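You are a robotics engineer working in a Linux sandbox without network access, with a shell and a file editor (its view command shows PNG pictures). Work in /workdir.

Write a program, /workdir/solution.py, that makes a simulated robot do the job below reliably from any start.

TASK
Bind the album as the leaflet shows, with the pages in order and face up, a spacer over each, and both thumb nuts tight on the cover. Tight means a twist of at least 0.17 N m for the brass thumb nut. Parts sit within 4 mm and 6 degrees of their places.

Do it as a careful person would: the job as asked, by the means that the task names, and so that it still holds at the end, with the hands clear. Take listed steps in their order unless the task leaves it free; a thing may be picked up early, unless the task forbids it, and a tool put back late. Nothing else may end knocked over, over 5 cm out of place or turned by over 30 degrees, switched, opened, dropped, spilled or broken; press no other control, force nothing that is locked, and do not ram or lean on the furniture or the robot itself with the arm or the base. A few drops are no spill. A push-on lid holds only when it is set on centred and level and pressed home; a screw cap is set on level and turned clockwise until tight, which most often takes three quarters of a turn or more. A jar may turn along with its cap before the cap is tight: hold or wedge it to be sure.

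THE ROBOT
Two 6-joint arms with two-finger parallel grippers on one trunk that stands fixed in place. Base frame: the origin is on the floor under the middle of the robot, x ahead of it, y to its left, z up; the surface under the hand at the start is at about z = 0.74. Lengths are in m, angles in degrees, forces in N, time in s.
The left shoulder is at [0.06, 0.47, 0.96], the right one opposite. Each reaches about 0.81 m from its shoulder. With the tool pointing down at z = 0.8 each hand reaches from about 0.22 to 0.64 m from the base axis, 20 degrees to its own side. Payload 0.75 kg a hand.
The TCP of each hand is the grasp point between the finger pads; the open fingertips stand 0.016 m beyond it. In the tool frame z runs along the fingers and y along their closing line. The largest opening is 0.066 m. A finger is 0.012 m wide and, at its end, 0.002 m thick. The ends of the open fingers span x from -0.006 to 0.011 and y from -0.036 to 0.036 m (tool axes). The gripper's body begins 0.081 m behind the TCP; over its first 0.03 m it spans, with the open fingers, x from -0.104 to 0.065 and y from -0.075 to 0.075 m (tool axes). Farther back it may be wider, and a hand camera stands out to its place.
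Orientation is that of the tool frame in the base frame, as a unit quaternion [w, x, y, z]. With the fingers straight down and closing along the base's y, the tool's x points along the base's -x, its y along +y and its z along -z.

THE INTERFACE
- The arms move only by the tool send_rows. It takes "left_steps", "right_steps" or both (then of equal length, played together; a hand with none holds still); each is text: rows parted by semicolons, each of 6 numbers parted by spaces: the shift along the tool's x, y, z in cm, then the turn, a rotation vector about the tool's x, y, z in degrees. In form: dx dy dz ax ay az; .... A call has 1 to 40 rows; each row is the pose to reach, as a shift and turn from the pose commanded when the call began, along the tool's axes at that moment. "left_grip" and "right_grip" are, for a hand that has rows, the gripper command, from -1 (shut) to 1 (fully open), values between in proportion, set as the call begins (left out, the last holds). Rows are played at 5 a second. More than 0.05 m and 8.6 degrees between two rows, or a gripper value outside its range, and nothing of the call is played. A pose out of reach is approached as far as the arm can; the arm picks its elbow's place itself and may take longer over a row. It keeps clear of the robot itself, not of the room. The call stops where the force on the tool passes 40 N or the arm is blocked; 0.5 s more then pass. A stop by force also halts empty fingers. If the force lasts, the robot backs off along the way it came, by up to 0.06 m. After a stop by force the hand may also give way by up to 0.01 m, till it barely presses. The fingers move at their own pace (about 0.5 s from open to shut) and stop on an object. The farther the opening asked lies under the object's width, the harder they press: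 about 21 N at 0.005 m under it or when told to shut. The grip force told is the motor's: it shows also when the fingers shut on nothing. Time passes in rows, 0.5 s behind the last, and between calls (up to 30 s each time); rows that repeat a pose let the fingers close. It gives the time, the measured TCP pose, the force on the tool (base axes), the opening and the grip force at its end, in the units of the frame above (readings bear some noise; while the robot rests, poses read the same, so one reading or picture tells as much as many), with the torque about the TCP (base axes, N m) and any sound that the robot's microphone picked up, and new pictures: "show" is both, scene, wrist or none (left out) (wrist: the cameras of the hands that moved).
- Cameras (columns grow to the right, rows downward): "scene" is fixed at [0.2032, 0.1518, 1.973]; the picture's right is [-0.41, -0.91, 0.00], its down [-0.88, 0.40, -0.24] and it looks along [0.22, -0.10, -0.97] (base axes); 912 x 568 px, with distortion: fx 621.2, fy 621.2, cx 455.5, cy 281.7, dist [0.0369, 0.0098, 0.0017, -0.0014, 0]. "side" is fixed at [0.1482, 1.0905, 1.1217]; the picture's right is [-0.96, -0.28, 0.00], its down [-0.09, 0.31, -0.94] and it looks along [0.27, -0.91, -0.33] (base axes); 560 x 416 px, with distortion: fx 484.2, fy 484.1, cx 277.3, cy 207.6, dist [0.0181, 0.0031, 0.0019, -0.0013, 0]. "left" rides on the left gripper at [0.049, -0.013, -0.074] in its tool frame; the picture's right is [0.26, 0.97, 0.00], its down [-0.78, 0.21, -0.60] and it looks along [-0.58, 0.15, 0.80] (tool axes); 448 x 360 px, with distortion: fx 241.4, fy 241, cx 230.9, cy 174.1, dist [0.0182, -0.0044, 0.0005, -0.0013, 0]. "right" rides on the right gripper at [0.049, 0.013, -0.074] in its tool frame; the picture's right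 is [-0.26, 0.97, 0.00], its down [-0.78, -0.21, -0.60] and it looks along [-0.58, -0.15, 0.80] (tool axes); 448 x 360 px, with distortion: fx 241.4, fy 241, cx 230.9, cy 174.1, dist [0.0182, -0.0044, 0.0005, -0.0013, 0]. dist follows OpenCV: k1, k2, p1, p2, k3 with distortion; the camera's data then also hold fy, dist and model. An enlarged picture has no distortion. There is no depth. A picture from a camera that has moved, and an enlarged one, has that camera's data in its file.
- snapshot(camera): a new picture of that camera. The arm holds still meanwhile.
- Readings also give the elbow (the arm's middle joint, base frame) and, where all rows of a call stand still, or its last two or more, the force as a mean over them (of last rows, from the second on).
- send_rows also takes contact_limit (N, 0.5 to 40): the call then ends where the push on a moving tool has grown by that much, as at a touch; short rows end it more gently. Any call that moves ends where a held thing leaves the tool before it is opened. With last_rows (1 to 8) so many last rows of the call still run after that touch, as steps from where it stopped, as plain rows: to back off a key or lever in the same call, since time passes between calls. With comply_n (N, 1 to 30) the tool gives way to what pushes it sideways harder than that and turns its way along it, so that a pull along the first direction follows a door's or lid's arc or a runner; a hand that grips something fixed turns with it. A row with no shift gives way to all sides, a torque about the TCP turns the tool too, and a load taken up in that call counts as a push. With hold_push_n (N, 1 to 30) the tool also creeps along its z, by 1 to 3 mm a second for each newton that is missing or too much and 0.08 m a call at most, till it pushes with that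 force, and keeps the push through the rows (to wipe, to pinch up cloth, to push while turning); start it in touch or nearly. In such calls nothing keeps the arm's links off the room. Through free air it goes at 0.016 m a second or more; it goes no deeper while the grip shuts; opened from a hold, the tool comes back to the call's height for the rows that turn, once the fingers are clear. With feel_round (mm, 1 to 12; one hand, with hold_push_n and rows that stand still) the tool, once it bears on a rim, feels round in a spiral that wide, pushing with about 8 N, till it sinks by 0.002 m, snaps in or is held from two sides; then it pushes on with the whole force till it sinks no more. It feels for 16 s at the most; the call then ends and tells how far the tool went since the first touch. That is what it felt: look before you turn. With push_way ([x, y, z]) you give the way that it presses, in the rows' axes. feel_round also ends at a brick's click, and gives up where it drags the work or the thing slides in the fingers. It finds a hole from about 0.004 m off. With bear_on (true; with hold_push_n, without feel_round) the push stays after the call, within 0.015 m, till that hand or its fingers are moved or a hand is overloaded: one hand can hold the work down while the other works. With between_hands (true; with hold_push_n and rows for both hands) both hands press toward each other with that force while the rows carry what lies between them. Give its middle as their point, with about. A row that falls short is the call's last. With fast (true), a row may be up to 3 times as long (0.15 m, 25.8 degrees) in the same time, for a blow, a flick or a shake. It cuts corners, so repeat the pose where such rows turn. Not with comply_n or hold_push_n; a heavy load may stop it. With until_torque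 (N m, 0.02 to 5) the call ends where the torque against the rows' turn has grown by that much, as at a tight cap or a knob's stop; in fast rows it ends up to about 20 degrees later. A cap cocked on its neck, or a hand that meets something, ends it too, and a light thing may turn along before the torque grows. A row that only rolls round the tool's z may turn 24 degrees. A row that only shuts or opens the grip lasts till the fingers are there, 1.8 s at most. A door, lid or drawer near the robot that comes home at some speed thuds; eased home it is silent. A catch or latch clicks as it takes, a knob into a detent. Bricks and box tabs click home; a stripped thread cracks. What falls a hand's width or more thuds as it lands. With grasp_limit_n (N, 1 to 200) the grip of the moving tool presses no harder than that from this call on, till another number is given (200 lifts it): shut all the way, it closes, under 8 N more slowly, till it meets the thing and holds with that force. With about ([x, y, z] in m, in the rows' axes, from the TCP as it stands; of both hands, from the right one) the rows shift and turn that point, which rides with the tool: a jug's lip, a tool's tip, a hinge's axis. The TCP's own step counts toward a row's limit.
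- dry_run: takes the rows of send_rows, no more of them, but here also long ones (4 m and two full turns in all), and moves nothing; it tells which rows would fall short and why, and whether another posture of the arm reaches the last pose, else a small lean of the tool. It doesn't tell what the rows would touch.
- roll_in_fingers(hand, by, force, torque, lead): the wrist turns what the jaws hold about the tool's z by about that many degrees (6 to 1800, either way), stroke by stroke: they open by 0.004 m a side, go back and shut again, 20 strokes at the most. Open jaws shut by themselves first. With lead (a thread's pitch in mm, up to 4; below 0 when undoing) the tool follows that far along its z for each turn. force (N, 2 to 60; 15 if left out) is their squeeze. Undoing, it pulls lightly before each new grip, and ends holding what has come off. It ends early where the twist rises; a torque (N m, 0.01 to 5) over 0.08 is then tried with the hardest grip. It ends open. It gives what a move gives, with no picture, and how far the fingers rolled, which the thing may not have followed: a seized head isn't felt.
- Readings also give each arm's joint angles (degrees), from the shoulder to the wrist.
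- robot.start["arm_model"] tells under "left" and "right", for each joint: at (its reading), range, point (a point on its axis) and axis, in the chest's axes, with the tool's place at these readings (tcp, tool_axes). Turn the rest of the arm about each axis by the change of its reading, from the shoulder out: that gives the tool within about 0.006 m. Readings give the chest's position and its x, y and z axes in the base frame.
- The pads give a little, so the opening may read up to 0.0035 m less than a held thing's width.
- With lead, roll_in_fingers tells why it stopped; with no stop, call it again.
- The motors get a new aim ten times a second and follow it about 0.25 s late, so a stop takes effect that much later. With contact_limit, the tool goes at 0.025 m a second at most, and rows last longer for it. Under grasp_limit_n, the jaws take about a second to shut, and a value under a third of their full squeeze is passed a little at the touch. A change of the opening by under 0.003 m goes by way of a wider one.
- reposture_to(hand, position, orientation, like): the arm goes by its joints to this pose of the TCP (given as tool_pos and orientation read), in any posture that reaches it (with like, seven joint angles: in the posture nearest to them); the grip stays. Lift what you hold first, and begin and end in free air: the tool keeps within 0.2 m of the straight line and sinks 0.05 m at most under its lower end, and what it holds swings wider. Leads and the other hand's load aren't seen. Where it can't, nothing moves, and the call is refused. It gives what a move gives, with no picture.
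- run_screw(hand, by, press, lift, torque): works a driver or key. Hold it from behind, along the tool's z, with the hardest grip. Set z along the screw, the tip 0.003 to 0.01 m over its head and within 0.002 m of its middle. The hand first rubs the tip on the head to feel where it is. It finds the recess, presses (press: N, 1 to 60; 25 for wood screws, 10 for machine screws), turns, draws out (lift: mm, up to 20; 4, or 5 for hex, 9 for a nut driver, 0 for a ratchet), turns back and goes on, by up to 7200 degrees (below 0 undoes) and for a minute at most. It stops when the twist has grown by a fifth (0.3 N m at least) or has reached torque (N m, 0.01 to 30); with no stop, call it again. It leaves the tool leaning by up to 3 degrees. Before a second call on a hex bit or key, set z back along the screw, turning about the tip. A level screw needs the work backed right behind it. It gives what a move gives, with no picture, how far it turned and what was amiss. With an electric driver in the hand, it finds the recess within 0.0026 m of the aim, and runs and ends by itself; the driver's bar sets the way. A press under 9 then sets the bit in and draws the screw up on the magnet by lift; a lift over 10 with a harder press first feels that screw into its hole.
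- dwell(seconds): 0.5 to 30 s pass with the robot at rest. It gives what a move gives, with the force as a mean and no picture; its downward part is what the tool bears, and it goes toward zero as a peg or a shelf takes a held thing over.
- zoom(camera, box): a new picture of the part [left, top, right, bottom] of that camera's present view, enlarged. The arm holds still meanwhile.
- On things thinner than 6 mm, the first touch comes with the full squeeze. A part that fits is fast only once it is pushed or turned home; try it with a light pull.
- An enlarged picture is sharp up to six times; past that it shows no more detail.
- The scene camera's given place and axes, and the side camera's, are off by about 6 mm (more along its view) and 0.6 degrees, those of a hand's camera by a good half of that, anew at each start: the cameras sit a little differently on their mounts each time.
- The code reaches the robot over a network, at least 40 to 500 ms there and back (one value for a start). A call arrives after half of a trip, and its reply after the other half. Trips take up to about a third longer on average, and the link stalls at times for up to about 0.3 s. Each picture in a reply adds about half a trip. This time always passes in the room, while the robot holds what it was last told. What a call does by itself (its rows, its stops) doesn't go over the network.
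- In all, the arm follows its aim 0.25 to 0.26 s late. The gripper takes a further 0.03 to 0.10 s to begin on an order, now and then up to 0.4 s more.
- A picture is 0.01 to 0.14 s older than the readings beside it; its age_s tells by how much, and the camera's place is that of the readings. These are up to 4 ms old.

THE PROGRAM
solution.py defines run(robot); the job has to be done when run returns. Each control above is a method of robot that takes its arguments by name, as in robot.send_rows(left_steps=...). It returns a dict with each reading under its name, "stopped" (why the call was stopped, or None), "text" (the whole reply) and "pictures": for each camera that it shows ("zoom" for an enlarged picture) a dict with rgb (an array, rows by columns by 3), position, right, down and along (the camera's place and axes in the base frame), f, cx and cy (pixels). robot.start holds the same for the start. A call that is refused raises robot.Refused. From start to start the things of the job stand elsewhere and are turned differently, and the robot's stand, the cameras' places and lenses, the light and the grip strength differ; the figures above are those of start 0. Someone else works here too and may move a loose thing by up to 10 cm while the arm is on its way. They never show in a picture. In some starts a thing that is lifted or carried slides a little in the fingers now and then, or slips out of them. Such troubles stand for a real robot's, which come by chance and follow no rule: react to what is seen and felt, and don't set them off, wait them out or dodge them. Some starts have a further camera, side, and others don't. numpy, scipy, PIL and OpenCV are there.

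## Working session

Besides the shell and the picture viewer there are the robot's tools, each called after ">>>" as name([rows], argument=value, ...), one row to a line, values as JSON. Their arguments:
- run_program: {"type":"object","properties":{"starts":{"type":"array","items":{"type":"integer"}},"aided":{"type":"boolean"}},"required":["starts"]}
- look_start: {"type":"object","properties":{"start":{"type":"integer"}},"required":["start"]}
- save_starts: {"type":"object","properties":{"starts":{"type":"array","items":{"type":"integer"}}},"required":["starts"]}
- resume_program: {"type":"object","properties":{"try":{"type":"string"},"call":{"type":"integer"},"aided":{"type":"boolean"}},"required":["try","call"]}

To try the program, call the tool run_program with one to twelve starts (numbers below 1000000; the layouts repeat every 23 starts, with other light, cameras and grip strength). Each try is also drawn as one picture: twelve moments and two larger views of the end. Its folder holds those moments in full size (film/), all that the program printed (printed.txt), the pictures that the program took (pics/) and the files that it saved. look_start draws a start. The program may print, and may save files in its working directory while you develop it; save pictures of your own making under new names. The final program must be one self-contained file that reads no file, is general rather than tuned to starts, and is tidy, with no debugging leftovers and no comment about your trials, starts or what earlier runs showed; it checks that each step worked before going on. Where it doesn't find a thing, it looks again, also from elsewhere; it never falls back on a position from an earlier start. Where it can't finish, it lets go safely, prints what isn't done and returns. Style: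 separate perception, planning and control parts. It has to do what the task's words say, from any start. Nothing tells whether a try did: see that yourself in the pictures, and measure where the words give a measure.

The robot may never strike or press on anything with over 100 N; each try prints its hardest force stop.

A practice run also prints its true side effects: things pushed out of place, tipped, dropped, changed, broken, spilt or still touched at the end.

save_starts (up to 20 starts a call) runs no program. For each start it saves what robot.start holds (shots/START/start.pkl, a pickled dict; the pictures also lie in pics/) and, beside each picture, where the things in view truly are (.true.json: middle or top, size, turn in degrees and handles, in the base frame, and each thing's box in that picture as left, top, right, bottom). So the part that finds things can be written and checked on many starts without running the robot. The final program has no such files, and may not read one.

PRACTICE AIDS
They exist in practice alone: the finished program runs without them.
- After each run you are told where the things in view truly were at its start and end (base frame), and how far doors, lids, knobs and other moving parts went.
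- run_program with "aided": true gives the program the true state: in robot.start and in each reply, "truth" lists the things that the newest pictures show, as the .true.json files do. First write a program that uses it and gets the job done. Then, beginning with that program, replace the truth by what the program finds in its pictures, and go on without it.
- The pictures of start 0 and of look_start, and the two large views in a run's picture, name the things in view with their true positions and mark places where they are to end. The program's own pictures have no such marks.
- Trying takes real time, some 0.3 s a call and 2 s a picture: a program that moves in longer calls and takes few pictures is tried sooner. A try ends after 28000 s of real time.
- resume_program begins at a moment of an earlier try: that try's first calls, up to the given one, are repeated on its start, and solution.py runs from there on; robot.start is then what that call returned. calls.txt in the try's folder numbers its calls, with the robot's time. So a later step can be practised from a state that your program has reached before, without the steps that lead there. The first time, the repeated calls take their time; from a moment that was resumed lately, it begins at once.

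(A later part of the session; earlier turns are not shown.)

```bash
cd /workdir; cat dev/src/s6_job.py
```

```text
# =============================================================================
# Control: handling parts on the table
# =============================================================================

class Bench:
    """Both arms, the table and the loose parts on it."""

    def __init__(self, robot):
        self.robot = robot
        self.arms = {side: Arm(robot, side) for side in LINKAGES}
        self.drifts = {side: [] for side in LINKAGES}
        self.loose, self.ghosts = list(KIT), []
        self.scene = self.planner = self.move = self.lost = None
        self.mapped = False
        self.count = 0

    @property
    def album(self):
        return self.planner.album

    def set_up(self):
        """Calibrates the hand cameras against the wall and maps the table."""
        for arm in self.arms.values():
            for pitch in (80, 95, 65):
                arm.reposture(shift(0.40, arm.linkage.shoulder[1], 1.15) @ turn(y=-pitch) @ DOWN)
                picture = self.robot.zoom(camera=arm.side, box=[110, 55, 350, 248])["pictures"]["zoom"]
                mount, share = camera_mount(View(picture, arm.mount), arm.read("opening"))
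                say("mount", arm.side, "%.2f" % share, mmdeg(offset(arm.mount, mount)))  # DEV
                if share > 0.8:
                    arm.mount = mount
                    break
            arm.reposture(berth(arm.side))
        view = View(self.robot.snapshot(camera="scene")["pictures"]["scene"])
        camera = pose_from_grid(view)
        self.scene = view.pose = view.pose if camera is None else camera
        self.planner = Planner(Table(view))
        say("table", camera is not None, np.round([self.planner.table.near, self.planner.table.left, self.planner.table.right, self.planner.table.leaflet[:, 0].min()], 3))  # DEV
        self.map_things(view)

    def park(self, *sides):
        for side in sides or self.arms:
            if length(place_of(self.arms[side].pose) - place_of(berth(side))) > 0.06:
                self.travel(self.arms[side], berth(side), grip=WIDEST)

    def map_things(self, view=None):
        """Finds the loose parts with the scene camera; those that it misses stay on the map until a hand does too."""
        if view is None:
            self.park()
            view = View(self.robot.snapshot(camera="scene")["pictures"]["scene"], self.scene)
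        if self.album:
            self.map_album(view)
        fallen = [thing for thing in self.planner.things if thing.fallen]
        known = fallen + ([self.album] if self.album else [])
        seen = survey(view, self.planner.table, self.missing(fallen), known, self.ghosts)
        things = fallen + seen
        for old in self.planner.things:
            if not old.fallen and old.kind in self.missing(things) and all(overlap(old, new) < 0.2 for new in seen):
                things.append(old)
        self.planner.things, self.mapped = things, True
        say("map", len(things), "of", len(self.loose), [(t.kind.name, round(t.score, 2)) for t in things if t.score < 0.62])  # DEV
        note("map", view=view, things=[(t.kind.name, t.pose, t.score) for t in things])  # DEV

    def map_album(self, view):
        """Follows the album, by its uppermost broad part, if that has clearly moved."""
        album = self.album
        count = max(index for index, kind in enumerate(KIT[:self.count + 1]) if kind is not SPACER)
        kind, level = KIT[count], level_of(count) - KIT[count].thickness
        yaws = yaw_of(album.pose) + np.arange(-75, 76, 5)
        match = search(view, kind, album.middle, (0.16, 0.16), yaws, z=TABLE + level)[0]
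        pose = fit_outline(view, kind.outline, match.pose, LYING, (2, 1.5, 1))[0]
        pose = shift(*self.drift(WORKER)) @ flat(*pose[:2, 3], yaw_of(pose))
        change = offset(album.pose, pose)
        say("map album %.2f" % match.score, mmdeg(change))  # DEV
        if match.score > 0.6 and (length(change[:2]) > 0.008 or abs(change[5]) > 2.5):
            self.planner.album = Thing(BACK, pose)
            self.album.top = album.top

    def drift(self, side):
        """How far an arm's positions lie from the scene camera's."""
        return np.median(self.drifts[side] or [(0, 0)], axis=0)

    def missing(self, things):
        """The kinds of the loose parts that are not among some things."""
        return list((collections.Counter(self.loose) - collections.Counter(t.kind for t in things)).elements())

    def look_down(self, side, point):
        """A hand camera's view of a point on the table from above."""
        self.park(*(other for other in self.arms if other != side))
        self.travel(self.arms[side], overlook(side, point), grip=WIDEST, show="wrist")
        return self.arms[side].take_bearings()

    def scan(self):
        """Looks for missing parts with the hand cameras, from places all over the table."""
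        planner = self.planner
        for side, point in scan_points():
            if not self.missing(planner.things):
                break
            view = self.look_down(side, point)
            planner.things += survey(view, planner.table, self.missing(planner.things), planner.standing,
                                     region=(point, (0.26, 0.26)))
            say("scan", side, [k.name for k in self.missing(planner.things)])  # DEV
            note("scan", view=view)  # DEV

    def twins_of(self, thing):
        """The poses of the other parts that look like a thing, on the table or on the posts."""
        poses = [other.pose for other in self.planner.things if other.kind is thing.kind and other is not thing]
        if self.album and thing.kind is NUT:
            poses += [self.album.pose @ shift(0, y * MM, self.album.top) for y in POSTS]
        if thing.kind is KIT[self.count] is SPACER:
            poses.append(self.album.pose @ shift(z=self.album.top - thing.top))
        return poses

    def find_lost(self):
        """Looks for a thing where it fell, from several sides, and notes whether it lies on something."""
        (thing, side), self.lost = self.lost, None
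        others = [other for other in self.planner.standing if other is not thing]
        guesses = resting_poses(thing.kind, thing.middle, others)
        for aside in ((0, 0, 0), (0.06, 0.04, 0), (-0.04, -0.06, 0)):
            view = self.look_down(side, thing.middle + aside)
            for twin in self.twins_of(thing):
                view.hide_prism(twin, 1.2 * thing.kind.body, thing.top)
            pose, quality = spot_fallen(view, thing.kind, guesses, 0.12)
            say("find lost", thing.kind.name, "quality %.2f" % quality, mmdeg(offset(thing.pose, pose)), "z %.1f lean %.1f" % ((carry(pose, thing.kind.middle)[2] - TABLE) / MM, lean_of(pose)))  # DEV
            note("fallen", view=view, kind=thing.kind.name, pose=pose, before=thing.pose, others=[(o.kind.name, o.pose, o.top) for o in others], count=self.count)  # DEV
            if quality > 1.0:
                thing.pose, thing.score = pose, 0.0
                thing.fallen = any(gaps_to(other.footprint, thing.kind, pose[None]) < 0.01 for other in others)
                if not thing.fallen:
                    thing.pose = flat(*pose[:2, 3], yaw_of(pose))
                return
        self.planner.things.remove(thing)

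    def travel(self, arm, goal, load=None, **options):
        arm.move(*self.planner.route(arm.side, arm.pose, goal, load), step=0.045, far=True, **options)

    def carry_to(self, goal, **options):
        """Travels with the held thing."""
        thing, side, grasp, _ = self.move
        body = np.c_[thing.kind.body, np.zeros(len(thing.kind.body))]
        self.travel(self.arms[side], goal, carry(inverse(grasp.hold), body), **options)
        if not self.holds(self.arms[side], grasp):
            raise Trouble(f"the {thing.kind.name} slipped out")

    def look(self, arm, thing, spread):
        """Places a thing anew from the hand camera's newest picture; gives how far it lay from the map's pose."""
        view = arm.take_bearings()
        if thing.fallen:
            pose, quality = spot_fallen(view, thing.kind, [thing.pose], spread, np.arange(-9, 10, 3))
        else:
            pose, quality = spot(view, thing, spread)
        say("look", arm.side, thing.kind.name, "grid", view.levelled, "quality %.2f" % quality, "moved", mmdeg(offset(thing.pose, pose)), "err", mmdeg(arm.error)[2:])  # DEV
        note("look", view=view, kind=thing.kind.name, pose=pose, before=thing.pose, q=arm.q, error=arm.error, side=arm.side)  # DEV
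        if thing.fallen and quality < 1.0:
            self.lost = thing, arm.side
            raise Trouble(f"the {thing.kind.name} does not lie as it seemed")
        if not thing.fallen and quality < 1.15:
            self.planner.things.remove(thing)
            self.ghosts.append(thing)
            raise Trouble(f"the {thing.kind.name} is not where it was")
        change = offset(thing.pose, pose)
        thing.pose = pose
        return change

    def pick(self, move):
        """Takes a thing, guided by the hand's camera. Gives its hold, or None if the thing calls for a new plan."""
        thing, side, grasp, goal = move
        arm = self.arms[side]
        if side == WATCHER:
            self.park(WORKER)
        elif goal is not None or thing.middle[1] > -0.24:
            self.park(WATCHER)
        self.planner.mishaps[grasp] += 1
        for height, spread in zip((0.11, 0.06) if thing.kind is BACK else (0.08, 0.03), (0.03, 0.008)):
            hover = thing.pose @ grasp.reach @ shift(z=-height)
            if spread > 0.01:
                self.travel(arm, hover, grip=WIDEST, show="wrist")
            else:
                arm.move(hover, show="wrist")
            change = self.look(arm, thing, spread)
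            if (length(change[:3]) > spread or length(change[3:]) > 8
                    or arm.linkage.slack(arm.joints_at(thing.pose @ grasp.reach)) < 1):
                return None
            if spread > 0.01 and thing.score:
                self.drifts[side].append(change[:2])
        if goal is None and thing.kind is NUT and lies_collar_up(arm.view(), thing.pose):
            self.turn_over(thing)
            return None
        hand = thing.pose @ grasp.reach
        arm.move(hand @ shift(z=-0.016), grip=grasp.opening)
        arm.move(hand, step=0.006)
        say("grasp off", mmdeg(offset(hand, arm.pose)))  # DEV
        self.mapped = False
        if grasp.rough:
            arm.shut_gently()
        else:
            arm.set_grip(0.0, rows=4)
        say("closed", arm.read("opening"), arm.read("finger_force"), "off", mmdeg(offset(hand, arm.pose)))  # DEV
        if not self.holds(arm, grasp):
            raise Trouble(f"the fingers missed the {thing.kind.name}")
        self.planner.mishaps[grasp] -= 1
        self.move, thing.held = move, True
        return inverse(thing.pose) @ arm.pose

    @staticmethod
    def holds(arm, grasp):
        return (1.5 * MM if grasp.width < 10 * MM else 16 * MM) < arm.read("opening") < grasp.width + 5 * MM

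    def let_go(self):
        thing, side, grasp, _ = self.move
        self.move, thing.held = None, False
        self.arms[side].set_grip(grasp.opening)

    def place(self, pose):
        """Carries the held thing to a pose on the table and lets go."""
        thing, side, grasp, _ = self.move
        arm, hand = self.arms[side], pose @ grasp.hold
        self.carry_to(raised(hand, 0.02))
        arm.move(raised(hand, -1.5 * MM), step=0.006)
        say("placed", arm.read("opening"), mmdeg(offset(hand, arm.pose)))  # DEV
        thing.fallen &= pose is thing.pose
        thing.pose, thing.score = pose, 0.0
        self.let_go()
        arm.move(raised(hand, 0.03))

    def turn_over(self, nut):
        """Stands a nut on its rim and, with the fingertips, tips it on to its other face."""
        arm = self.arms[WORKER]
        move, spot = self.planner.upending_move(nut)
        hold = self.pick(move)
        if hold is None:
            return
        self.place(raised(move.pose, -2.5 * MM) @ hold @ inverse(move.grasp.hold))
        nut.pose = spot @ shift(-0.016)
        self.travel(arm, spot @ TIPPING[0], grip=10 * MM, show="wrist")
        note("rim", view=arm.view(), pose=spot)  # DEV
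        arm.take_bearings()
        arm.move(*(spot @ hand for hand in TIPPING), step=0.008)

    def fetch(self, kind):
        """Moves things until the back lies at its site, or the worker holds another kind ready for the posts."""
        for _ in range(16):
            if kind in self.missing(self.planner.things) and not any(t.kind is kind for t in self.planner.things):
                self.map_things()
                self.scan()
            move = self.planner.rescue() or (self.planner.next_move if self.mapped else self.planner.direct_move)(kind)
            if move is None:
                self.map_things()
                continue
            say("move", move.thing.kind.name, move.side, "tilt", move.grasp.tilt, "rough" * int(move.grasp.rough), np.round(move.thing.middle[:2], 3), "->", None if move.pose is None else (np.round(move.pose[:2, 3], 3), round(yaw_of(move.pose))))  # DEV
            hold = self.pick(move)
            if hold is None:
                continue
            if move.pose is None:
                return hold
            self.place(shift(*self.drift(move.side)) @ move.pose)
            if self.planner.is_site(move):
                return hold
        raise Trouble(f"the {kind.name} cannot be brought within reach")

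    def use_up(self, thing):
        """Takes a thing off the list of loose parts."""
        if thing in self.planner.things:
            self.planner.things.remove(thing)
        self.loose.remove(thing.kind)

    def set_out_back(self):
        """Brings the back to where both arms can work on it."""
        if self.missing(self.planner.things):
            self.scan()
        self.fetch(BACK)
        self.planner.album = next(thing for thing in self.planner.things if thing.kind is BACK)
        self.use_up(self.album)

    def put_back(self):
        """Puts the thing in the hand back where it lay, or notes where it has left the hand."""
        thing, side, grasp, _ = self.move
        arm = self.arms[side]
        if self.holds(arm, grasp):
            with contextlib.suppress(Trouble):
                self.place(thing.pose)
        if self.move:
            thing.pose, self.lost = arm.pose @ inverse(grasp.hold), (thing, side)
            self.let_go()

    def stand_down(self):
        """Frees the hands and takes them out of the way."""
        for side in (WATCHER, WORKER):
            arm = self.arms[side]
            if self.move and self.move.side == side:
                self.put_back()
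            if arm.read("opening") < 40 * MM:
                arm.set_grip(44 * MM)
            with contextlib.suppress(Stopped):
                self.park(side)
            if arm.pose[2, 3] < TABLE + OVER_POSTS:
                arm.move(raised(arm.pose, OVER_POSTS))
            arm.reposture(berth(side))
        self.mapped = False

    def recover(self):
        """Clears the hands away after a step has failed, and sees how things lie."""
        self.stand_down()
        if self.lost:
            self.find_lost()
        if self.planner:
            self.map_things()
```

```bash
cd /workdir; cat dev/src/s0_base.py dev/src/s1_parts.py
```

```text
"""Binds a post album with two arms.

The right arm threads every part on the posts while the left arm's camera
watches from the side. Both arms carry parts to where the right arm can work.
Poses are 4x4 matrices. A hand's pose is that of the point between its
fingertips, with the tool's axes. Lengths are in m, angles in degrees.
"""
import collections
import contextlib
import functools
import itertools

import cv2
import numpy as np
from scipy.fft import irfft2, rfft2
from scipy.ndimage import map_coordinates
from scipy.spatial.transform import Rotation

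MM = 0.001
TABLE = 0.74
UP = np.array([0.0, 0.0, 1.0])


class Trouble(Exception):
    """A step did not work."""


# =============================================================================
# Geometry
# =============================================================================

def shift(x=0.0, y=0.0, z=0.0):
    pose = np.eye(4)
    pose[:3, 3] = x, y, z
    return pose


def turn(x=0.0, y=0.0, z=0.0):
    """The pose of a rotation vector."""
    pose = np.eye(4)
    pose[:3, :3] = cv2.Rodrigues(np.radians([x, y, z]))[0]
    return pose


def flat(x, y, yaw, z=TABLE):
    return shift(x, y, z) @ turn(z=yaw)


def inverse(pose):
    return np.linalg.inv(pose)


def place_of(pose):
    return pose[:3, 3].copy()


def yaw_of(pose):
    return np.degrees(np.arctan2(pose[1, 0] - pose[0, 1], pose[0, 0] + pose[1, 1]))


def lean_of(pose):
    return np.degrees(np.arccos(min(1.0, abs(pose[2, 2]))))


def turn_of(pose):
    return Rotation.from_matrix(pose[:3, :3]).as_rotvec(degrees=True)


def carry(pose, points):
    return np.asarray(points, float) @ pose[:3, :3].T + pose[:3, 3]


def offset(start, end):
    """Shift and rotation vector, in outer axes, that take one pose to another."""
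    return np.r_[place_of(end) - place_of(start), turn_of(end @ inverse(start))]


def displaced(pose, by):
    """The pose after an offset."""
    result = turn(*by[3:]) @ pose
    result[:3, 3] = pose[:3, 3] + by[:3]
    return result


def nudged(pose, by):
    """The pose after a shift and a rotation vector in its own axes."""
    return pose @ shift(*by[:3]) @ turn(*by[3:])


def raised(pose, height):
    return shift(z=height) @ pose


def length(vectors):
    return np.linalg.norm(vectors, axis=-1)


def unit(vectors):
    return vectors / np.maximum(length(vectors), 1e-12)[..., None]


def sides_of(points):
    """Outward normals and offsets of the sides of the convex hull round points in a plane."""
    hull = cv2.convexHull(points.astype(np.float32))[:, 0].astype(float)
    sides = unit(np.roll(hull, -1, 0) - hull)
    normals = np.c_[sides[:, 1], -sides[:, 0]]
    return normals, (hull * normals).sum(1)


def distance_to(polygon, points):
    """About how far points lie outside a convex polygon; below 0 inside."""
    normals, offsets = sides_of(polygon)
    return (points[..., :2] @ normals.T - offsets).max(-1)


DOWN = turn(y=180)


# =============================================================================
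# The arms' build
# =============================================================================

TIP = shift(0.0026, 0.0, 0.016)


def rolled(hand, angle):
    """A hand's pose after a turn of its last joint."""
    return hand @ inverse(TIP) @ turn(z=angle) @ TIP


class Linkage:
    """Kinematics, sag and friction of one arm."""

    UPPER, CRANK, FORE, HAND = 0.3, 0.06, 0.3, 0.2
    LOWEST = np.array([-110.0, -60.0, 26.0, -75.0, 12.0, -173.0])
    HIGHEST = np.array([110.0, 73.0, 150.0, 75.0, 123.0, 173.0])

    def __init__(self, side):
        self.mirror = -1 if side == "left" else 1
        self.shoulder = np.array([0.06, -0.47 * self.mirror, 0.96])

    def frames(self, q):
        """The frame at each joint, and the hand's."""
        m = self.mirror
        links = (shift(*self.shoulder) @ turn(z=m * q[0]), turn(y=q[1]),
                 shift(self.CRANK, 0, self.UPPER) @ turn(y=q[2]),
                 shift(z=self.FORE) @ turn(z=m * q[3]), turn(y=q[4]), turn(z=m * q[5]),
                 shift(z=self.HAND) @ TIP)
        return list(itertools.accumulate(links, np.matmul))

    def hand(self, q):
        return self.frames(q)[-1]

    def joints(self, hand):
        """Joint angles for one hand pose or many; too far, the elbow comes out straight."""
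        wrist = hand[..., :3, :] @ np.r_[-place_of(TIP) - self.HAND * UP, 1] - self.shoulder
        x, y, z = np.moveaxis(wrist, -1, 0)
        upper, crank = np.hypot(self.CRANK, self.UPPER), np.arctan2(self.CRANK, self.UPPER)
        bend = np.arccos(np.clip((length(wrist) ** 2 - upper ** 2 - self.FORE ** 2) / (2 * upper * self.FORE), -1, 1))
        slope = np.arctan2(np.hypot(x, y), z) + np.arctan2(upper * np.sin(bend), self.FORE + upper * np.cos(bend))
        swing = np.arctan2(y, x)
        across = np.stack([-np.sin(swing), np.cos(swing), 0 * x], -1)
        along = np.stack([np.cos(swing) * np.sin(slope), np.sin(swing) * np.sin(slope), np.cos(slope)], -1)
        rest = np.stack([np.cross(across, along), across, along], -2) @ hand[..., :3, :3]
        m = self.mirror
        return np.degrees(np.stack([m * swing, slope - bend - crank, bend + crank,
                                    m * np.arctan2(rest[..., 1, 2], rest[..., 0, 2]),
                                    np.arccos(np.clip(rest[..., 2, 2], -1, 1)),
                                    m * np.arctan2(rest[..., 2, 1], -rest[..., 2, 0])], -1))

    def slack(self, q):
        """Degrees to the nearest limit of a joint; below 0 the posture is out of reach."""
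        return np.minimum(q - self.LOWEST, self.HIGHEST - q).min(-1)

    def swing(self, start, end, step=0.033):
        """Hand poses, ends included, that swing about the shoulder and keep the wrist within its range."""
        centre = self.shoulder * [1, 1, 0]
        ends = []
        for pose in (start, end):
            x, y, z = place_of(pose) - centre
            ends.append(np.r_[self.joints(pose), np.hypot(x, y), np.arctan2(y, x), z])
        rows = int(length(place_of(end) - place_of(start)) / step) + 1
        while True:
            poses = [start]
            for between in np.linspace(*ends, rows + 1)[1:-1]:
                pose = self.hand(between[:6])
                radius, bearing, z = between[6:]
                pose[:3, 3] = centre + [radius * np.cos(bearing), radius * np.sin(bearing), z]
                poses.append(pose)
            poses.append(end)
            changes = np.array([offset(a, b) for a, b in zip(poses, poses[1:])])
            excess = max(length(changes[:, :3]).max() / step, length(changes[:, 3:]).max() / 7.3)
            if excess <= 1:
                return poses
            rows = int(rows * excess) + 1

    def axes(self, frames):
        m = self.mirror
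        return np.array([m * frames[0][:3, 2], frames[1][:3, 1], frames[2][:3, 1],
                         m * frames[3][:3, 2], frames[4][:3, 1], m * frames[5][:3, 2]])

    def play(self, q):
        """Least and most that each joint comes to rest beyond its aim."""
        frames = self.frames(q)
        shoulder, _, elbow, wrist, _, _, hand = (place_of(frame) for frame in frames)
        fore = (wrist - elbow) + 0.5 * (hand - wrist)
        weights = [0 * UP, elbow - shoulder + 0.6 * fore, fore] + 2 * [hand - wrist] + [0 * UP]
        load = (self.axes(frames) * np.cross(weights, -UP)).sum(1)
        sag = load * [0, 3.3, 1.6, 3.3, 3.0, 0]
        friction = [0.27, 0.2, 0.3, 0.15, 0.12, 0.29] + abs(load) * [0, 1.45, 0.6, 0.5, 0.5, 0]
        return sag - friction, sag + friction

    def lead_for(self, q, force):
        """How far the joints' aims must lead for an upright hand to press straight down with a force in N."""
        frames = self.frames(q)
        levers = [place_of(frames[-1]) - place_of(frame) for frame in frames[:6]]
        return (self.axes(frames) * np.cross(levers, -force * UP)).sum(1) * [0, 0.29, 0.27, 0, 0, 0]


# =============================================================================
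# The parts
# =============================================================================

def box(x0, x1, y0, y1):
    return np.array([[x0, y0], [x1, y0], [x1, y1], [x0, y1]], float)


def ring(x, y, radii, corners=20, phase=0.0):
    """A polygon round a point; several radii take turns."""
    angles = np.radians(phase) + np.arange(corners) * 2 * np.pi / corners
    return [x, y] + np.resize(radii, corners)[:, None] * np.c_[np.cos(angles), np.sin(angles)]


class Outline:
    """Points along a part's edges. Corners are given in mm."""

    def __init__(self):
        self.rows = np.zeros((0, 9))
        self.rods = []

    def edge(self, start, end, spacing, side=(0, 0, 0)):
        """A straight edge; with a side, it shows only from that side."""
        start, end = np.array(start, float), np.array(end, float)
        count = max(1, int(length(end - start) / spacing))
        points = start + np.outer((np.arange(count) + 0.5) / count, end - start)
        rest = np.tile(np.r_[unit(end - start), side], (count, 1))
        self.rows = np.r_[self.rows, np.c_[points * MM, rest]]
        return self

    def loop(self, corners, z, spacing=2.5, side=0):
        """A level polygon whose edges count from outside (side 1), from inside (-1) or always."""
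        for a, b in zip(corners, np.roll(corners, -1, 0)):
            self.edge([*a, z], [*b, z], spacing, side * np.array([b[1] - a[1], a[0] - b[0], 0]))
        return self

    def rod(self, x, y, radius, heights):
        """An upright cylinder, whose flanks depend on the point of view."""
        self.rods.append((np.array([[x, y, z] for z in heights]) * MM, radius * MM))
        return self

    def seen_from(self, eye):
        points, tangents, sides = np.split(self.rows, 3, axis=1)
        facing = ((eye - points) * sides).sum(1) >= 0
        for axis, radius in self.rods:
            flank = radius * unit(np.cross(eye - axis[0], UP))
            points = np.r_[points, axis + flank, axis - flank]
            tangents = np.r_[tangents, np.tile(UP, (2 * len(axis), 1))]
            facing = np.r_[facing, np.ones(2 * len(axis), bool)]
        return points, tangents, facing


class Kind:
    """What one kind of part looks like and where it is gripped.

    A part's frame lies on its underside, midway between its holes, with x
    away from the spine. Lengths are given in mm and kept in m.
    """

    def __init__(self, name, body, thickness, height, paint, grips, period=360):
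        self.name, self.period, self.paints = name, period, [paint]
        self.body = body * MM
        self.thickness, self.height = thickness * MM, height * MM
        self.grips = [(np.array(point) * MM, way, width * MM) for point, way, width in grips]
        self.middle = np.r_[(self.body.min(0) + self.body.max(0)) / 2, 0.0]
        self.radius = length(self.body - self.middle[:2]).max()
        self.outline = Outline().loop(body, thickness, side=0 if thickness > 5 else -1).loop(body, 0, side=1)

    def with_holes(self):
        for y in POSTS:
            self.outline.loop(ring(0, y, 3.1, 12), self.thickness / MM)
        return self


POSTS = (-32, 32)
POST_TOP = 73 * MM
MAT, WOOD, BLUE, DARK = (66, 65, 63), (212, 178, 125), (55, 73, 103), (25, 22, 20)


def page(name, colour, photo, tab, ornament, ways):
    body = np.r_[box(-14, 138, -54, 54)[:2], box(138, 151, tab - 9, tab + 9), box(-14, 138, -54, 54)[2:]]
    paint = [(body, colour), (box(12.5, 62.5, -33, 41), (235, 232, 225)), (box(14.5, 60.5, -31, 4), photo[0]),
             (box(14.5, 60.5, 4, 39), photo[1]), (ornament, WOOD)]
    grips = [((86 + out * np.cos(np.radians(way)), out * np.sin(np.radians(way)), 2), way, width)
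             for way, width, out in ways]
    kind = Kind(name + " page", body, 2, 11, paint, grips).with_holes()
    kind.outline.loop(ornament, 11)
    return kind


HOUSE = np.array([[71, -15], [101, -15], [101, 5], [86, 18], [71, 5]], float)
PAGES = [
    page("orange", (238, 142, 58), ((70, 50, 80), (170, 100, 85)), -41, ring(86, 0, 16, 32),
         [(way, 32, 0) for way in range(0, 180, 20)]),
    page("green", (90, 160, 86), ((85, 115, 65), (185, 195, 210)), -20, HOUSE, [(0, 30, 0), (90, 33, 1.5)]),
    page("purple", (150, 92, 178), ((45, 40, 42), (55, 45, 48)), 0, ring(86, 0, (19, 11.5), 10, 90),
         [(way, 33, 2.5) for way in range(18, 360, 72)]),
    page("yellow", (240, 218, 75), ((130, 180, 170), (140, 180, 220)), 20, ring(86, 0, 18, 6),
         [(way, 31, 0) for way in (30, 90, 150)]),
    page("pink", (238, 155, 172), ((90, 125, 65), (180, 190, 205)), 41, ring(86, 0, (18, 16, 13, 16), 24),
         [(way, 31, 0) for way in (30, 90, 150)]),
]

BOARD, PLAQUE, LINING = box(-15.7, 139.7, -55.7, 55.7), box(44, 106, -17, 17), box(15, 135, -50, 50)
STRIPS = box(23, 134, 32, 44.5), box(23, 134, -44.5, -32)
COVER = Kind("cover", BOARD, 5, 14, [(BOARD, BLUE), (PLAQUE, WOOD)] + [(s, (230, 140, 165)) for s in STRIPS],
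             [((66, 0, 5), 90, 34)]).with_holes()
COVER.outline.loop(PLAQUE, 14).loop(STRIPS[0], 5).loop(STRIPS[1], 5)

BACK = Kind("back", BOARD, 5, 73, [(BOARD, BLUE), (LINING, (228, 215, 180))],
            [((0, y, 22), way, 5) for y in POSTS for way in range(-60, 61, 20)])
BACK.outline.loop(LINING, 5)
for post in POSTS:
    BACK.outline.rod(0, post, 2.5, range(8, 64, 4))

BAR = box(-11, 11, -54, 54)
SPACER = Kind("spacer", BAR, 9, 9, [(BAR, (175, 140, 98))] + [(ring(0, y, 3.1), DARK) for y in POSTS],
              [((0, end * (31 - abs(way) / 5), 0), way,
                (22 + 12 * abs(np.sin(np.radians(way)))) / np.cos(np.radians(way)))
               for end in (0, -1, 1) for way in (0, -20, 20, -38, 38, -50, 50)], period=180).with_holes()
for corner in BAR:
    SPACER.outline.edge([*corner, 0.5], [*corner, 8.5], 1.0, [corner[0], 0, 0])

DISC, BORE = ring(0, 0, 12, 32), ring(0, 0, 2.65, 16)
NUT = Kind("nut", DISC, 12, 12, [(DISC, (135, 102, 42)), (BORE, DARK)],
           [((0, 0, 2), way, 24) for way in range(0, 180, 15)], period=0)
NUT.paints.append([(DISC, (255, 240, 150)), (BORE, (70, 55, 25))])
NUT.outline = Outline().loop(DISC, 12, 1.0).loop(DISC, 3, 1.0, side=1).loop(BORE, 12)

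STACK = [kind for sheet in PAGES for kind in (sheet, SPACER)] + [COVER]
KIT = [BACK] + STACK + [NUT, NUT]


def level_of(count):
    """The height of the stack with so many parts on the back."""
    return BACK.thickness + sum(kind.thickness for kind in STACK[:count])


def album_outline(count, whole):
    """The edges of the back and its posts under so many parts; if whole, also those of the parts."""
    outline = Outline().loop(BOARD, 4.7, 1.5, side=-1).loop(BOARD, 0.3, 1.5, side=1)
    for y in POSTS:
        outline.rod(0, y, 2.38, np.arange(level_of(count) / MM + 1.5, 72.5, 0.6))
        outline.loop(ring(0, y, 2.2, 12), 72.8, side=-1)
    if count == 0:
        outline.loop(LINING, 5)
    for index, kind in enumerate(STACK[:count] if whole else []):
        outline.rows = np.r_[outline.rows, kind.outline.rows + np.eye(9)[2] * level_of(index)]
    return outline


def block(kind, pose, margin):
    """The box that a part fills, grown by a margin in mm."""
    low, high = kind.body.min(0) / MM, kind.body.max(0) / MM
    return pose, (*low - margin, -margin), (*high + margin, kind.thickness / MM + margin)


def finger_outline(opening):
    """The edges of both fingers that stand out in the hand's own camera."""
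    outline = Outline()
    for side in (1, -1):
        tip = np.array([0.0, side * opening / 2 / MM, 0.0])
        inner, outer = np.array([-0.349, 0.095 * side, -1]), np.array([0.202, 0.431 * side, -1])
        heel, toe = tip + [-4.85, 0, 0], tip + [4.95, 1.93 * side, 0]
        outline.edge(tip + [-3, 0, 0], tip + [3, 0, 0], 0.6)
        outline.edge(heel + 2 * inner, heel + 20 * inner, 1.0).edge(toe + 2 * outer, toe + 14 * outer, 0.8)
    return outline


def finger_corners(opening, side):
    """Corners round one finger, in the hand's frame."""
    corners = np.array([[6, -1, 1], [-6, -1, 1], [6, 3, 1], [-6, 3, 1], [12, 9, -16], [-19, 2, -38],
                        [12, 45, -30], [0, 60, -45], [-25, 50, -60], [-29, 4, -62]])
    return (corners * MM + [0, opening / 2, 0]) * [1, side, 1]
```

```bash
cd /workdir; cat dev/src/s3_find.py dev/src/s3x_sight.py
```

```text
# =============================================================================
# Perception: finding parts
# =============================================================================

class Thing:
    """A part and where it lies."""

    def __init__(self, kind, pose, score=1.0):
        self.kind, self.pose, self.score = kind, pose, score
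        self.top = kind.thickness
        self.held = self.fallen = False

    @property
    def middle(self):
        return carry(self.pose, self.kind.middle)

    @property
    def footprint(self):
        return carry(self.pose, np.c_[self.kind.body, 0 * self.kind.body[:, 0]])[:, :2]


def features(rgb):
    """Brightness and two colour differences, on a log scale that is 0 for the mat."""
    r, g, b = np.moveaxis(np.log((np.asarray(rgb, np.float32) + 20) / (np.float32(MAT) + 20)), -1, 0)
    return np.stack([(r + g + b) / 3, 1.6 * (r - g), 1.1 * (b - g)])


def template(kind, paint, yaw, pitch):
    """A part from above with a rim of mat, and the mask of both."""
    half = int((kind.radius + 8 * MM) / pitch) + 1
    fine = 3
    size = (2 * half + 1) * fine
    image, mask = np.full((size, size, 3), MAT, np.uint8), np.zeros((size, size), np.uint8)
    axes = turn(z=yaw)[:2, :2]

    def corners(polygon):
        return [np.round(((polygon - kind.middle[:2]) @ axes.T / pitch * fine + size // 2) * 8).astype(np.int32)]

    for polygon, colour in paint:
        cv2.fillPoly(image, corners(polygon * MM), colour, cv2.LINE_AA, 3)
    cv2.fillPoly(mask, corners(kind.body), 255, shift=3)
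    cv2.polylines(mask, corners(kind.body), True, 255, int(14 * MM / pitch * fine), shift=3)
    image, mask = (cv2.resize(a, None, fx=1 / fine, fy=1 / fine, interpolation=cv2.INTER_AREA) for a in (image, mask))
    return features(cv2.GaussianBlur(image, (0, 0), 0.5)), mask.astype(np.float32) / 255


def colour_matcher(picture, seen, shape):
    """Rates templates by how their colours, with mat all round, go with a picture's."""
    spectra = rfft2(np.r_[picture, [(picture ** 2).sum(0), seen]].astype(np.float32), shape)

    def rate(model, mask):
        own = rfft2(np.r_[model * mask, [(model ** 2).sum(0) * mask, mask]], shape).conj()
        sums = irfft2(np.r_[spectra * own[4], own[:4] * spectra[4], [(spectra[:3] * own[:3]).sum(0)]], shape)
        area = np.maximum(sums[4], 1.0)
        spread = np.maximum(sums[3] - (sums[:3] ** 2).sum(0) / area, 0) + 0.01 * area
        own_spread = np.maximum(sums[8] - (sums[5:8] ** 2).sum(0) / area, 0) + 0.01 * area
        match = (sums[9] - (sums[:3] * sums[5:8]).sum(0) / area) / np.sqrt(spread * own_spread)
        match -= 0.12 * length(np.moveaxis(sums[:3] - sums[5:8], 0, -1) * [0.5, 1, 1]) / area
        return match * np.minimum(1, area / mask.sum() / 0.6)

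    return rate


def edge_field(picture):
    """The doubled direction of the edge at each pixel, as two planes, with a length of 1 where it is distinct."""
    down, across = np.gradient(picture, axis=(1, 2))
    field = ((across + 1j * down) ** 2).sum(0)
    return np.stack([field.real, field.imag]) / (abs(field) + 0.004)


def edge_matcher(picture, seen, shape):
    """Rates templates by their edges and mean colour, whatever lies round them."""
    inner = cv2.erode(seen.astype(np.float32), np.ones((3, 3)))
    spectra = rfft2(np.r_[edge_field(picture), picture, [inner]].astype(np.float32) * inner, shape)

    def rate(model, mask):
        field = edge_field(model)
        edges = np.hypot(*field)
        body = (mask > 0.5) * (abs(model).max(0) > 0.2) * (1 - edges)
        own = rfft2(np.r_[field, model * body, [body, edges]].astype(np.float32), shape).conj()
        sums = irfft2(np.r_[spectra[2:5] * own[5] - own[2:5] * spectra[5], own[5:] * spectra[5],
                            [(spectra[:2] * own[:2]).sum(0)]], shape)
        colour = length(np.moveaxis(sums[:3], 0, -1) * [0.5, 1, 1]) / np.maximum(sums[3], 1.0)
        return sums[5] / np.maximum(sums[4], 0.6 * edges.sum()) - 0.5 * colour

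    return rate


def search(view, kind, centre, half, yaws=None, count=1, z=TABLE, matcher=colour_matcher):
    """The best matches of a kind whose middle lies in a box round a centre, best first."""
    pitch = min(4 * MM, kind.radius / 8, np.ptp(kind.body, axis=0).min() / 8)
    if yaws is None:
        yaws = np.arange(0, max(kind.period, 1), 7.5)
    border = int((kind.radius + 8 * MM) / pitch) + 1
    image, seen, corner = view.from_above(centre, np.asarray(half) + border * pitch, pitch, z + kind.thickness)
    rows, columns = (n - 2 * border for n in seen.shape)
    rate = matcher(features(image) * seen, seen, [cv2.getOptimalDFTSize(n) for n in seen.shape])
    best, best_yaw = np.full((rows, columns), -1.0), np.zeros((rows, columns))
    for yaw, paint in itertools.product(yaws, kind.paints):
        match = rate(*template(kind, paint, yaw, pitch))[:rows, :columns]
        best_yaw[match > best] = yaw
        best = np.maximum(best, match)
    found = []
    for _ in range(count):
        row, column = np.unravel_index(best.argmax(), best.shape)
        middle = corner + pitch * (np.array([column, row]) + border)
        found.append(Thing(kind, flat(*middle, best_yaw[row, column], z) @ shift(*-kind.middle), best[row, column]))
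        body = (found[-1].footprint - corner) / pitch - border
        cv2.fillPoly(best, [np.round(body).astype(np.int32)], -1.0)
    return found


def overlap(first, second):
    """The share of the smaller of two footprints that the other covers."""
    hulls = [cv2.convexHull(thing.footprint.astype(np.float32) / MM) for thing in (first, second)]
    return cv2.intersectConvexConvex(*hulls)[0] / min(map(cv2.contourArea, hulls))


class Table:
    """The mat's extent and the leaflet's stand, from a picture of the whole table."""

    PITCH, DEPTH, WIDTH = 4 * MM, 0.66, 1.26

    def __init__(self, view):
        image, seen, corner = view.from_above((0.55, 0.0), (0.45, 0.85), self.PITCH, TABLE)
        look = features(image)
        xs, ys = (corner[i] + self.PITCH * np.arange(seen.shape[1 - i]) for i in (0, 1))
        inner = np.outer(abs(ys) < 0.45, abs(xs - 0.52) < 0.18) & seen
        dim = inner & (look[0] < np.percentile(look[0][inner], 60))
        look -= np.median(look[:, dim], axis=1)[:, None, None]
        grey = seen & (np.hypot(look[1], look[2]) < 0.25)
        mat = grey & (look[0] < 0.6)

        def rim(band, axis):
            return (mat & band).sum(axis) < 0.1 * (seen & band).sum(axis) - 0.5

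        self.near = xs[rim((abs(ys) < 0.45)[:, None], 0) & (xs < 0.45)].max(initial=0.19)
        sides = rim((xs > self.near + 0.02) & (xs < self.near + self.DEPTH - 0.02), 1)
        right, left = ys[sides & (ys < -0.35)].max(initial=-1), ys[sides & (ys > 0.35)].min(initial=1)
        middle = np.mean([y for y, found in ((right + self.WIDTH / 2, right > -1), (left - self.WIDTH / 2, left < 1))
                          if found] or [0])
        self.right, self.left = max(right, middle - self.WIDTH / 2), min(left, middle + self.WIDTH / 2)
        far_half = np.outer((ys > self.right + 0.02) & (ys < self.left - 0.02),
                            (xs > self.near + 0.25) & (xs < self.near + self.DEPTH - 0.03))
        white = (far_half & grey & (look[0] > 0.7)).astype(np.uint8)
        blob = max(cv2.findContours(white, cv2.RETR_EXTERNAL, cv2.CHAIN_APPROX_SIMPLE)[0], key=cv2.contourArea)
        filled = cv2.drawContours(0 * white, [blob], 0, 1, cv2.FILLED)
        sheet = cv2.findNonZero(cv2.morphologyEx(filled, cv2.MORPH_OPEN, np.ones((3, 3))))
        self.leaflet = cv2.convexHull(sheet)[:, 0] * self.PITCH + corner

    def holds(self, points, margin=0.0):
        x, y = points[..., 0], points[..., 1]
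        return ((x > self.near + margin) & (x < self.near + self.DEPTH - margin)
                & (y > self.right + margin) & (y < self.left - margin))


def shows_holes(view, thing):
    """Whether a thing is darker at both holes than beside them."""
    spots = np.array([[[0, y + along, 0] for along in (0, -8, 8)] for y in POSTS]) * MM + thing.top * UP
    nudges = np.array([[x, y, 0] for x in range(-2, 3) for y in range(-6, 7)])[:, None, None] * MM
    level = sample(np.log(view.rgb.mean(2) + 20), view.project(carry(thing.pose, spots + nudges)))
    return (level[..., 1:].min(2) - level[..., 0]).min(1).max() > 0.17


def survey(view, table, wanted, known, ghosts=(), region=None):
    """Looks for parts all over the table or in a region, except where known things or proven ghosts lie."""
    centre, half = region or ((table.near + 0.29, (table.left + table.right) / 2), (0.31, table.WIDTH / 2))
    for thing in known:
        if thing.kind is BACK:
            view.hide_prism(thing.pose, BACK.body, thing.top + NUT.thickness)
    candidates = [thing for kind in dict.fromkeys(wanted)
                  for thing in search(view, kind, centre, half, count=KIT.count(kind) * 3 + 1)]
    wanted, found = list(wanted), []
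    for thing in sorted(candidates, key=lambda thing: -thing.score - 2 * thing.kind.radius):
        if (thing.kind in wanted and thing.score > 0.5 and distance_to(table.leaflet, thing.middle) > 0
                and table.holds(thing.middle, -0.015 if thing.kind in (NUT, SPACER) else 0.005)
                and (thing.kind is not SPACER or shows_holes(view, thing))
                and all(overlap(thing, other) < 0.5 for other in found + known)
                and sum(ghost.kind is thing.kind and overlap(thing, ghost) > 0.6 for ghost in ghosts) < 2):
            thing.pose = fit_outline(view, thing.kind.outline, thing.pose, LYING, (2, 1.5, 1))[0]
            wanted.remove(thing.kind)
            found.append(thing)
    return found


LYING = (4 * MM, 4 * MM, 0.3 * MM, 0.2, 0.2, 4.0)
UNSURE = (4 * MM, 4 * MM, 3 * MM, 2.0, 2.0, 4.0)
PROPPED = (8 * MM, 8 * MM, 8 * MM, 6.0, 6.0, 5.0)


def camera_mount(view, opening):
    """Where a hand's camera truly sits, from a view, in the hand's frame, of its fingers."""
    outline = finger_outline(opening)
    _, pixels, normals = trace(view, outline, np.eye(4))
    dark = cv2.GaussianBlur(np.minimum(view.rgb.max(2), 110), (0, 0), 2)
    points = outline.rows[:, :3]
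    steps = np.arange(-12, 12.1, 0.75) * MM
    shifts = np.array(list(itertools.product(steps, steps, steps[::4])))
    pixels = view.project(points + shifts[:, None])
    contrast = abs(sample(dark, pixels + 3 * normals) - sample(dark, pixels - 3 * normals)).sum(1)
    fingers, share = fit_outline(view, outline, shift(*shifts[contrast.argmax()]), [3 * MM] * 3 + [0.15] * 3)
    return inverse(fingers) @ view.pose, share


# =============================================================================
# Perception: close views of single parts
# =============================================================================

def best_of(fits):
    """The best of some pairs of a pose and its quality."""
    return max(fits, key=lambda fit: fit[1])


def spot(view, thing, spread):
    """Finds a lying thing near its pose, else farther off and turned any way; gives its pose and a quality."""
    kind, z = thing.kind, thing.pose[2, 3]
    doubt = LYING if view.levelled else UNSURE

    def refined(guess, half, matcher=colour_matcher):
        yaws = yaw_of(guess.pose) + (np.arange(-9, 10, 3) if kind.period else np.zeros(1))
        match = search(view, kind, guess.middle, (half, half), yaws, z=z, matcher=matcher)[0]
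        pose, share = fit_outline(view, kind.outline, match.pose, doubt, (4, 2.5, 1.5, 1.5))
        return pose, match.score + share

    best = refined(thing, spread)
    if best[1] < 1.45:
        afar = search(view, kind, thing.middle, (0.08, 0.08), None if kind.period else [yaw_of(thing.pose)], z=z)[0]
        best = best_of([best, refined(thing, spread, edge_matcher), refined(afar, 0.008)])
    return best


def spot_in_plane(view, kind, guess, spread, yaws):
    """The best match, on any ground, in the plane of a pose and round its middle, and its score."""
    camera, plane = view.pose, guess @ shift(z=-TABLE)
    view.pose = inverse(plane) @ camera
    match = search(view, kind, kind.middle, (spread, spread), yaws, matcher=edge_matcher)[0]
    view.pose = camera
    return plane @ match.pose, match.score


def unrolled(spacer):
    """A spacer's pose without the roll about its length, which its outline hardly shows."""
    top = shift(z=SPACER.thickness)
    return spacer @ top @ turn(y=np.degrees(np.arctan2(spacer[2, 0], spacer[2, 2]))) @ inverse(top)


def spot_fallen(view, kind, guesses, spread, yaws=None):
    """Finds a thing that may lie on others, raised and tilted, from several guesses; gives its pose and a quality."""
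    matches = [spot_in_plane(view, kind, guess, spread, yaws) for guess in guesses]
    fits = []
    for pose, _ in sorted(matches, key=lambda match: lean_of(match[0]) / 300 - match[1])[:6]:
        for reaches in ((8, 6, 4), (2.5, 1.5, 1.5)):
            pose, share = fit_outline(view, kind.outline, pose, LYING if kind is NUT else PROPPED, reaches)
            pose = unrolled(pose) if kind is SPACER else pose
        fits.append((pose, share + spot_in_plane(view, kind, pose, 4 * MM, [0])[1]))
    return best_of(fits)


def resting_poses(kind, middle, others):
    """Ways in which a part may have come to lie near a point, among or on other things."""
    others = [other for other in others if distance_to(other.footprint, middle) < 0.12]
    if kind is NUT:
        levels = {0.0} | {other.top for other in others if other.kind.radius > 0.06}
        return [flat(*middle[:2], 0, TABLE + z) for z in levels]
    highest = POST_TOP + 0.012 if any(other.kind is BACK for other in others) else 0.022
    leans = [(lean * np.cos(way), lean * np.sin(way)) for lean, count in ((0, 1), (14, 6), (28, 8))
             for way in np.arange(count) * 2 * np.pi / count]
    return [shift(*middle[:2], TABLE + z) @ turn(*lean) @ shift(*-kind.middle)
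            for z in np.arange(0.004, highest, 0.016) for lean in leans
            if np.sin(np.radians(np.hypot(*lean))) * 0.5 * kind.radius < z + 0.006]


def sight_album(view, guess, count, reach):
    """Finds the album by all its edges, then the posts finely; gives its pose and the share of edges met."""
    others = view.blocks

    def stack_at(pose):
        view.blocks = others + [block(kind, pose @ shift(z=level_of(index)), -0.3)
                                for index, kind in enumerate(STACK[:count])]
        return pose

    whole, core = album_outline(count, True), album_outline(count, False)
    lean = 0.15 if view.levelled else 1.0
    pose = seek_outline(view, whole, stack_at(flat(*guess[:2, 3], yaw_of(guess))), (reach, reach, 0))
    doubt = (2 * MM, 2 * MM, lean * 3 * MM, lean, lean, 2)
    pose, share = fit_outline(view, whole, stack_at(pose), doubt, (4, 2.5, 1.5))
    pose, _ = fit_outline(view, core, stack_at(pose), [0.3 * MM] * 3 + [0.05, 0.05, 0.2], (2, 1.5, 1.5))
    view.blocks = others
    return pose, share


def track_album(view, guess, count, reach):
    """Finds the album near a guess and, if that fits poorly, farther off and turned."""
    pose, share = sight_album(view, guess, count, reach)
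    for enough, far, yaws in ((0.8, 10 * MM, (0, -3, 3)), (0.6, 40 * MM, (0, -6, 6, -12, 12))):
        if share < enough:
            other = best_of(sight_album(view, guess @ turn(z=yaw), count, far) for yaw in yaws)
            if other[1] > share + 0.06:
                pose, share = other
    return pose, share


def sight_part(view, kind, guess, reach, held, touched):
    """Finds a part at the posts, which may have tipped or slid in the fingers; these hide some of it.

    A spacer's tip looks much like a turn, and is taken for one until the spacer has touched the posts.
    """
    x = kind.grips[0][0][0] / MM
    view.blocks = [(guess, (x - 25, -20, kind.thickness / MM + 0.5), (x + 25, 20, 90))] if held else []
    leans = (0.3, 0.3, 1.5) if kind is SPACER else (1.5, 1.5, 1.5)
    tips = [shift(x * MM) @ turn(y=tip) @ shift(-x * MM) for tip in (-4, 0, 3, 6, 10)]
    if kind is SPACER and touched:
        leans, tips = (3, 0.3, 0.3), [turn(x=tip) for tip in (-12, -6, 0, 6, 12)]
    doubt = (3 * MM, 3 * MM, 3 * MM, *leans)

    def fitted(pose, far):
        if far:
            pose = seek_outline(view, kind.outline, pose, (far, far, far / 2))
        pose, share = fit_outline(view, kind.outline, pose, doubt, (5, 3, 2, 1.5, 1.5))
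        return pose, share - np.clip(length(offset(guess, pose)[:3]) / MM - 2, 0, 5) / 60

    fits = [fitted(guess, 0), fitted(guess, reach)]
    if best_of(fits)[1] < 0.9:
        fits += [fitted(guess @ tip, 6 * MM) for tip in tips]
    if best_of(fits)[1] < 0.75 and held:
        fits += [fitted(guess @ turn(x=roll), 25 * MM) for roll in (-5, 0, 5)]
    if best_of(fits)[1] < 0.93:
        fits += [fitted(pose, far) for pose, _ in sorted(fits, key=lambda fit: -fit[1])[:4] for far in (0, 5 * MM)]
    return best_of(fits)


def sight_cover(view, guess, anew):
    """Finds the cover on the stack; if anew, it may have shifted and turned by more."""
    doubt = (3 * MM, 3 * MM, 1.5 * MM if anew else 0.4 * MM, 0.4, 0.4, 2)

    def fitted(pose, reach):
        pose = seek_outline(view, COVER.outline, pose, (reach, reach, min(reach / 4, 2 * MM)))
        return fit_outline(view, COVER.outline, pose, doubt, (4, 2.5, 1.5, 1.5))

    fits = [fitted(guess, 8 * MM if anew else 4 * MM)]
    if anew and fits[0][1] < 0.65:
        fits += [fitted(guess @ turn(z=yaw), 20 * MM) for yaw in range(-12, 13, 3)]
    return best_of(fits)


def sight_post(view, foot):
    """Finds the end of a post that stands out of the cover."""
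    end = Outline().rod(0, 0, 2.38, np.arange(66.5, 72.5, 0.5)).loop(ring(0, 0, 2.2, 12), 72.8, side=-1)
    return fit_outline(view, end, foot, (MM, MM, 0.01 * MM, 0.01, 0.01, 0.01), (4, 2.5, 1.5, 1.5))


def sight_nut(view, guess, reach, rise):
    """Finds a nut whose lean is known and whose height is known to about a rise."""
    pose = seek_outline(view, NUT.outline, guess, (reach, reach, rise))
    return fit_outline(view, NUT.outline, pose, (3 * MM, 3 * MM, rise / 2, 0.05, 0.05, 0.01), (4, 2.5, 1.5, 1.5))


def lies_collar_up(view, nut):
    """Whether the mouth of a nut's bore, seen at a slant, stands higher than the rim."""
    doubt = (2 * MM, 2 * MM, 0.01 * MM, 0.01, 0.01, 0.01)
    rim, bore = (fit_outline(view, Outline().loop(edge, 12, 1.0), nut, doubt, (3, 2, 1.5))[0] for edge in (DISC, BORE))
    x, y, z = view.eye - carry(nut, NUT.thickness * UP)
    say("collar %.2f" % (np.dot(offset(bore, rim)[:2], [x, y]) * z / (x * x + y * y) / MM))  # DEV
    return np.dot(offset(bore, rim)[:2], [x, y]) * z / (x * x + y * y) > 1.5 * MM
```

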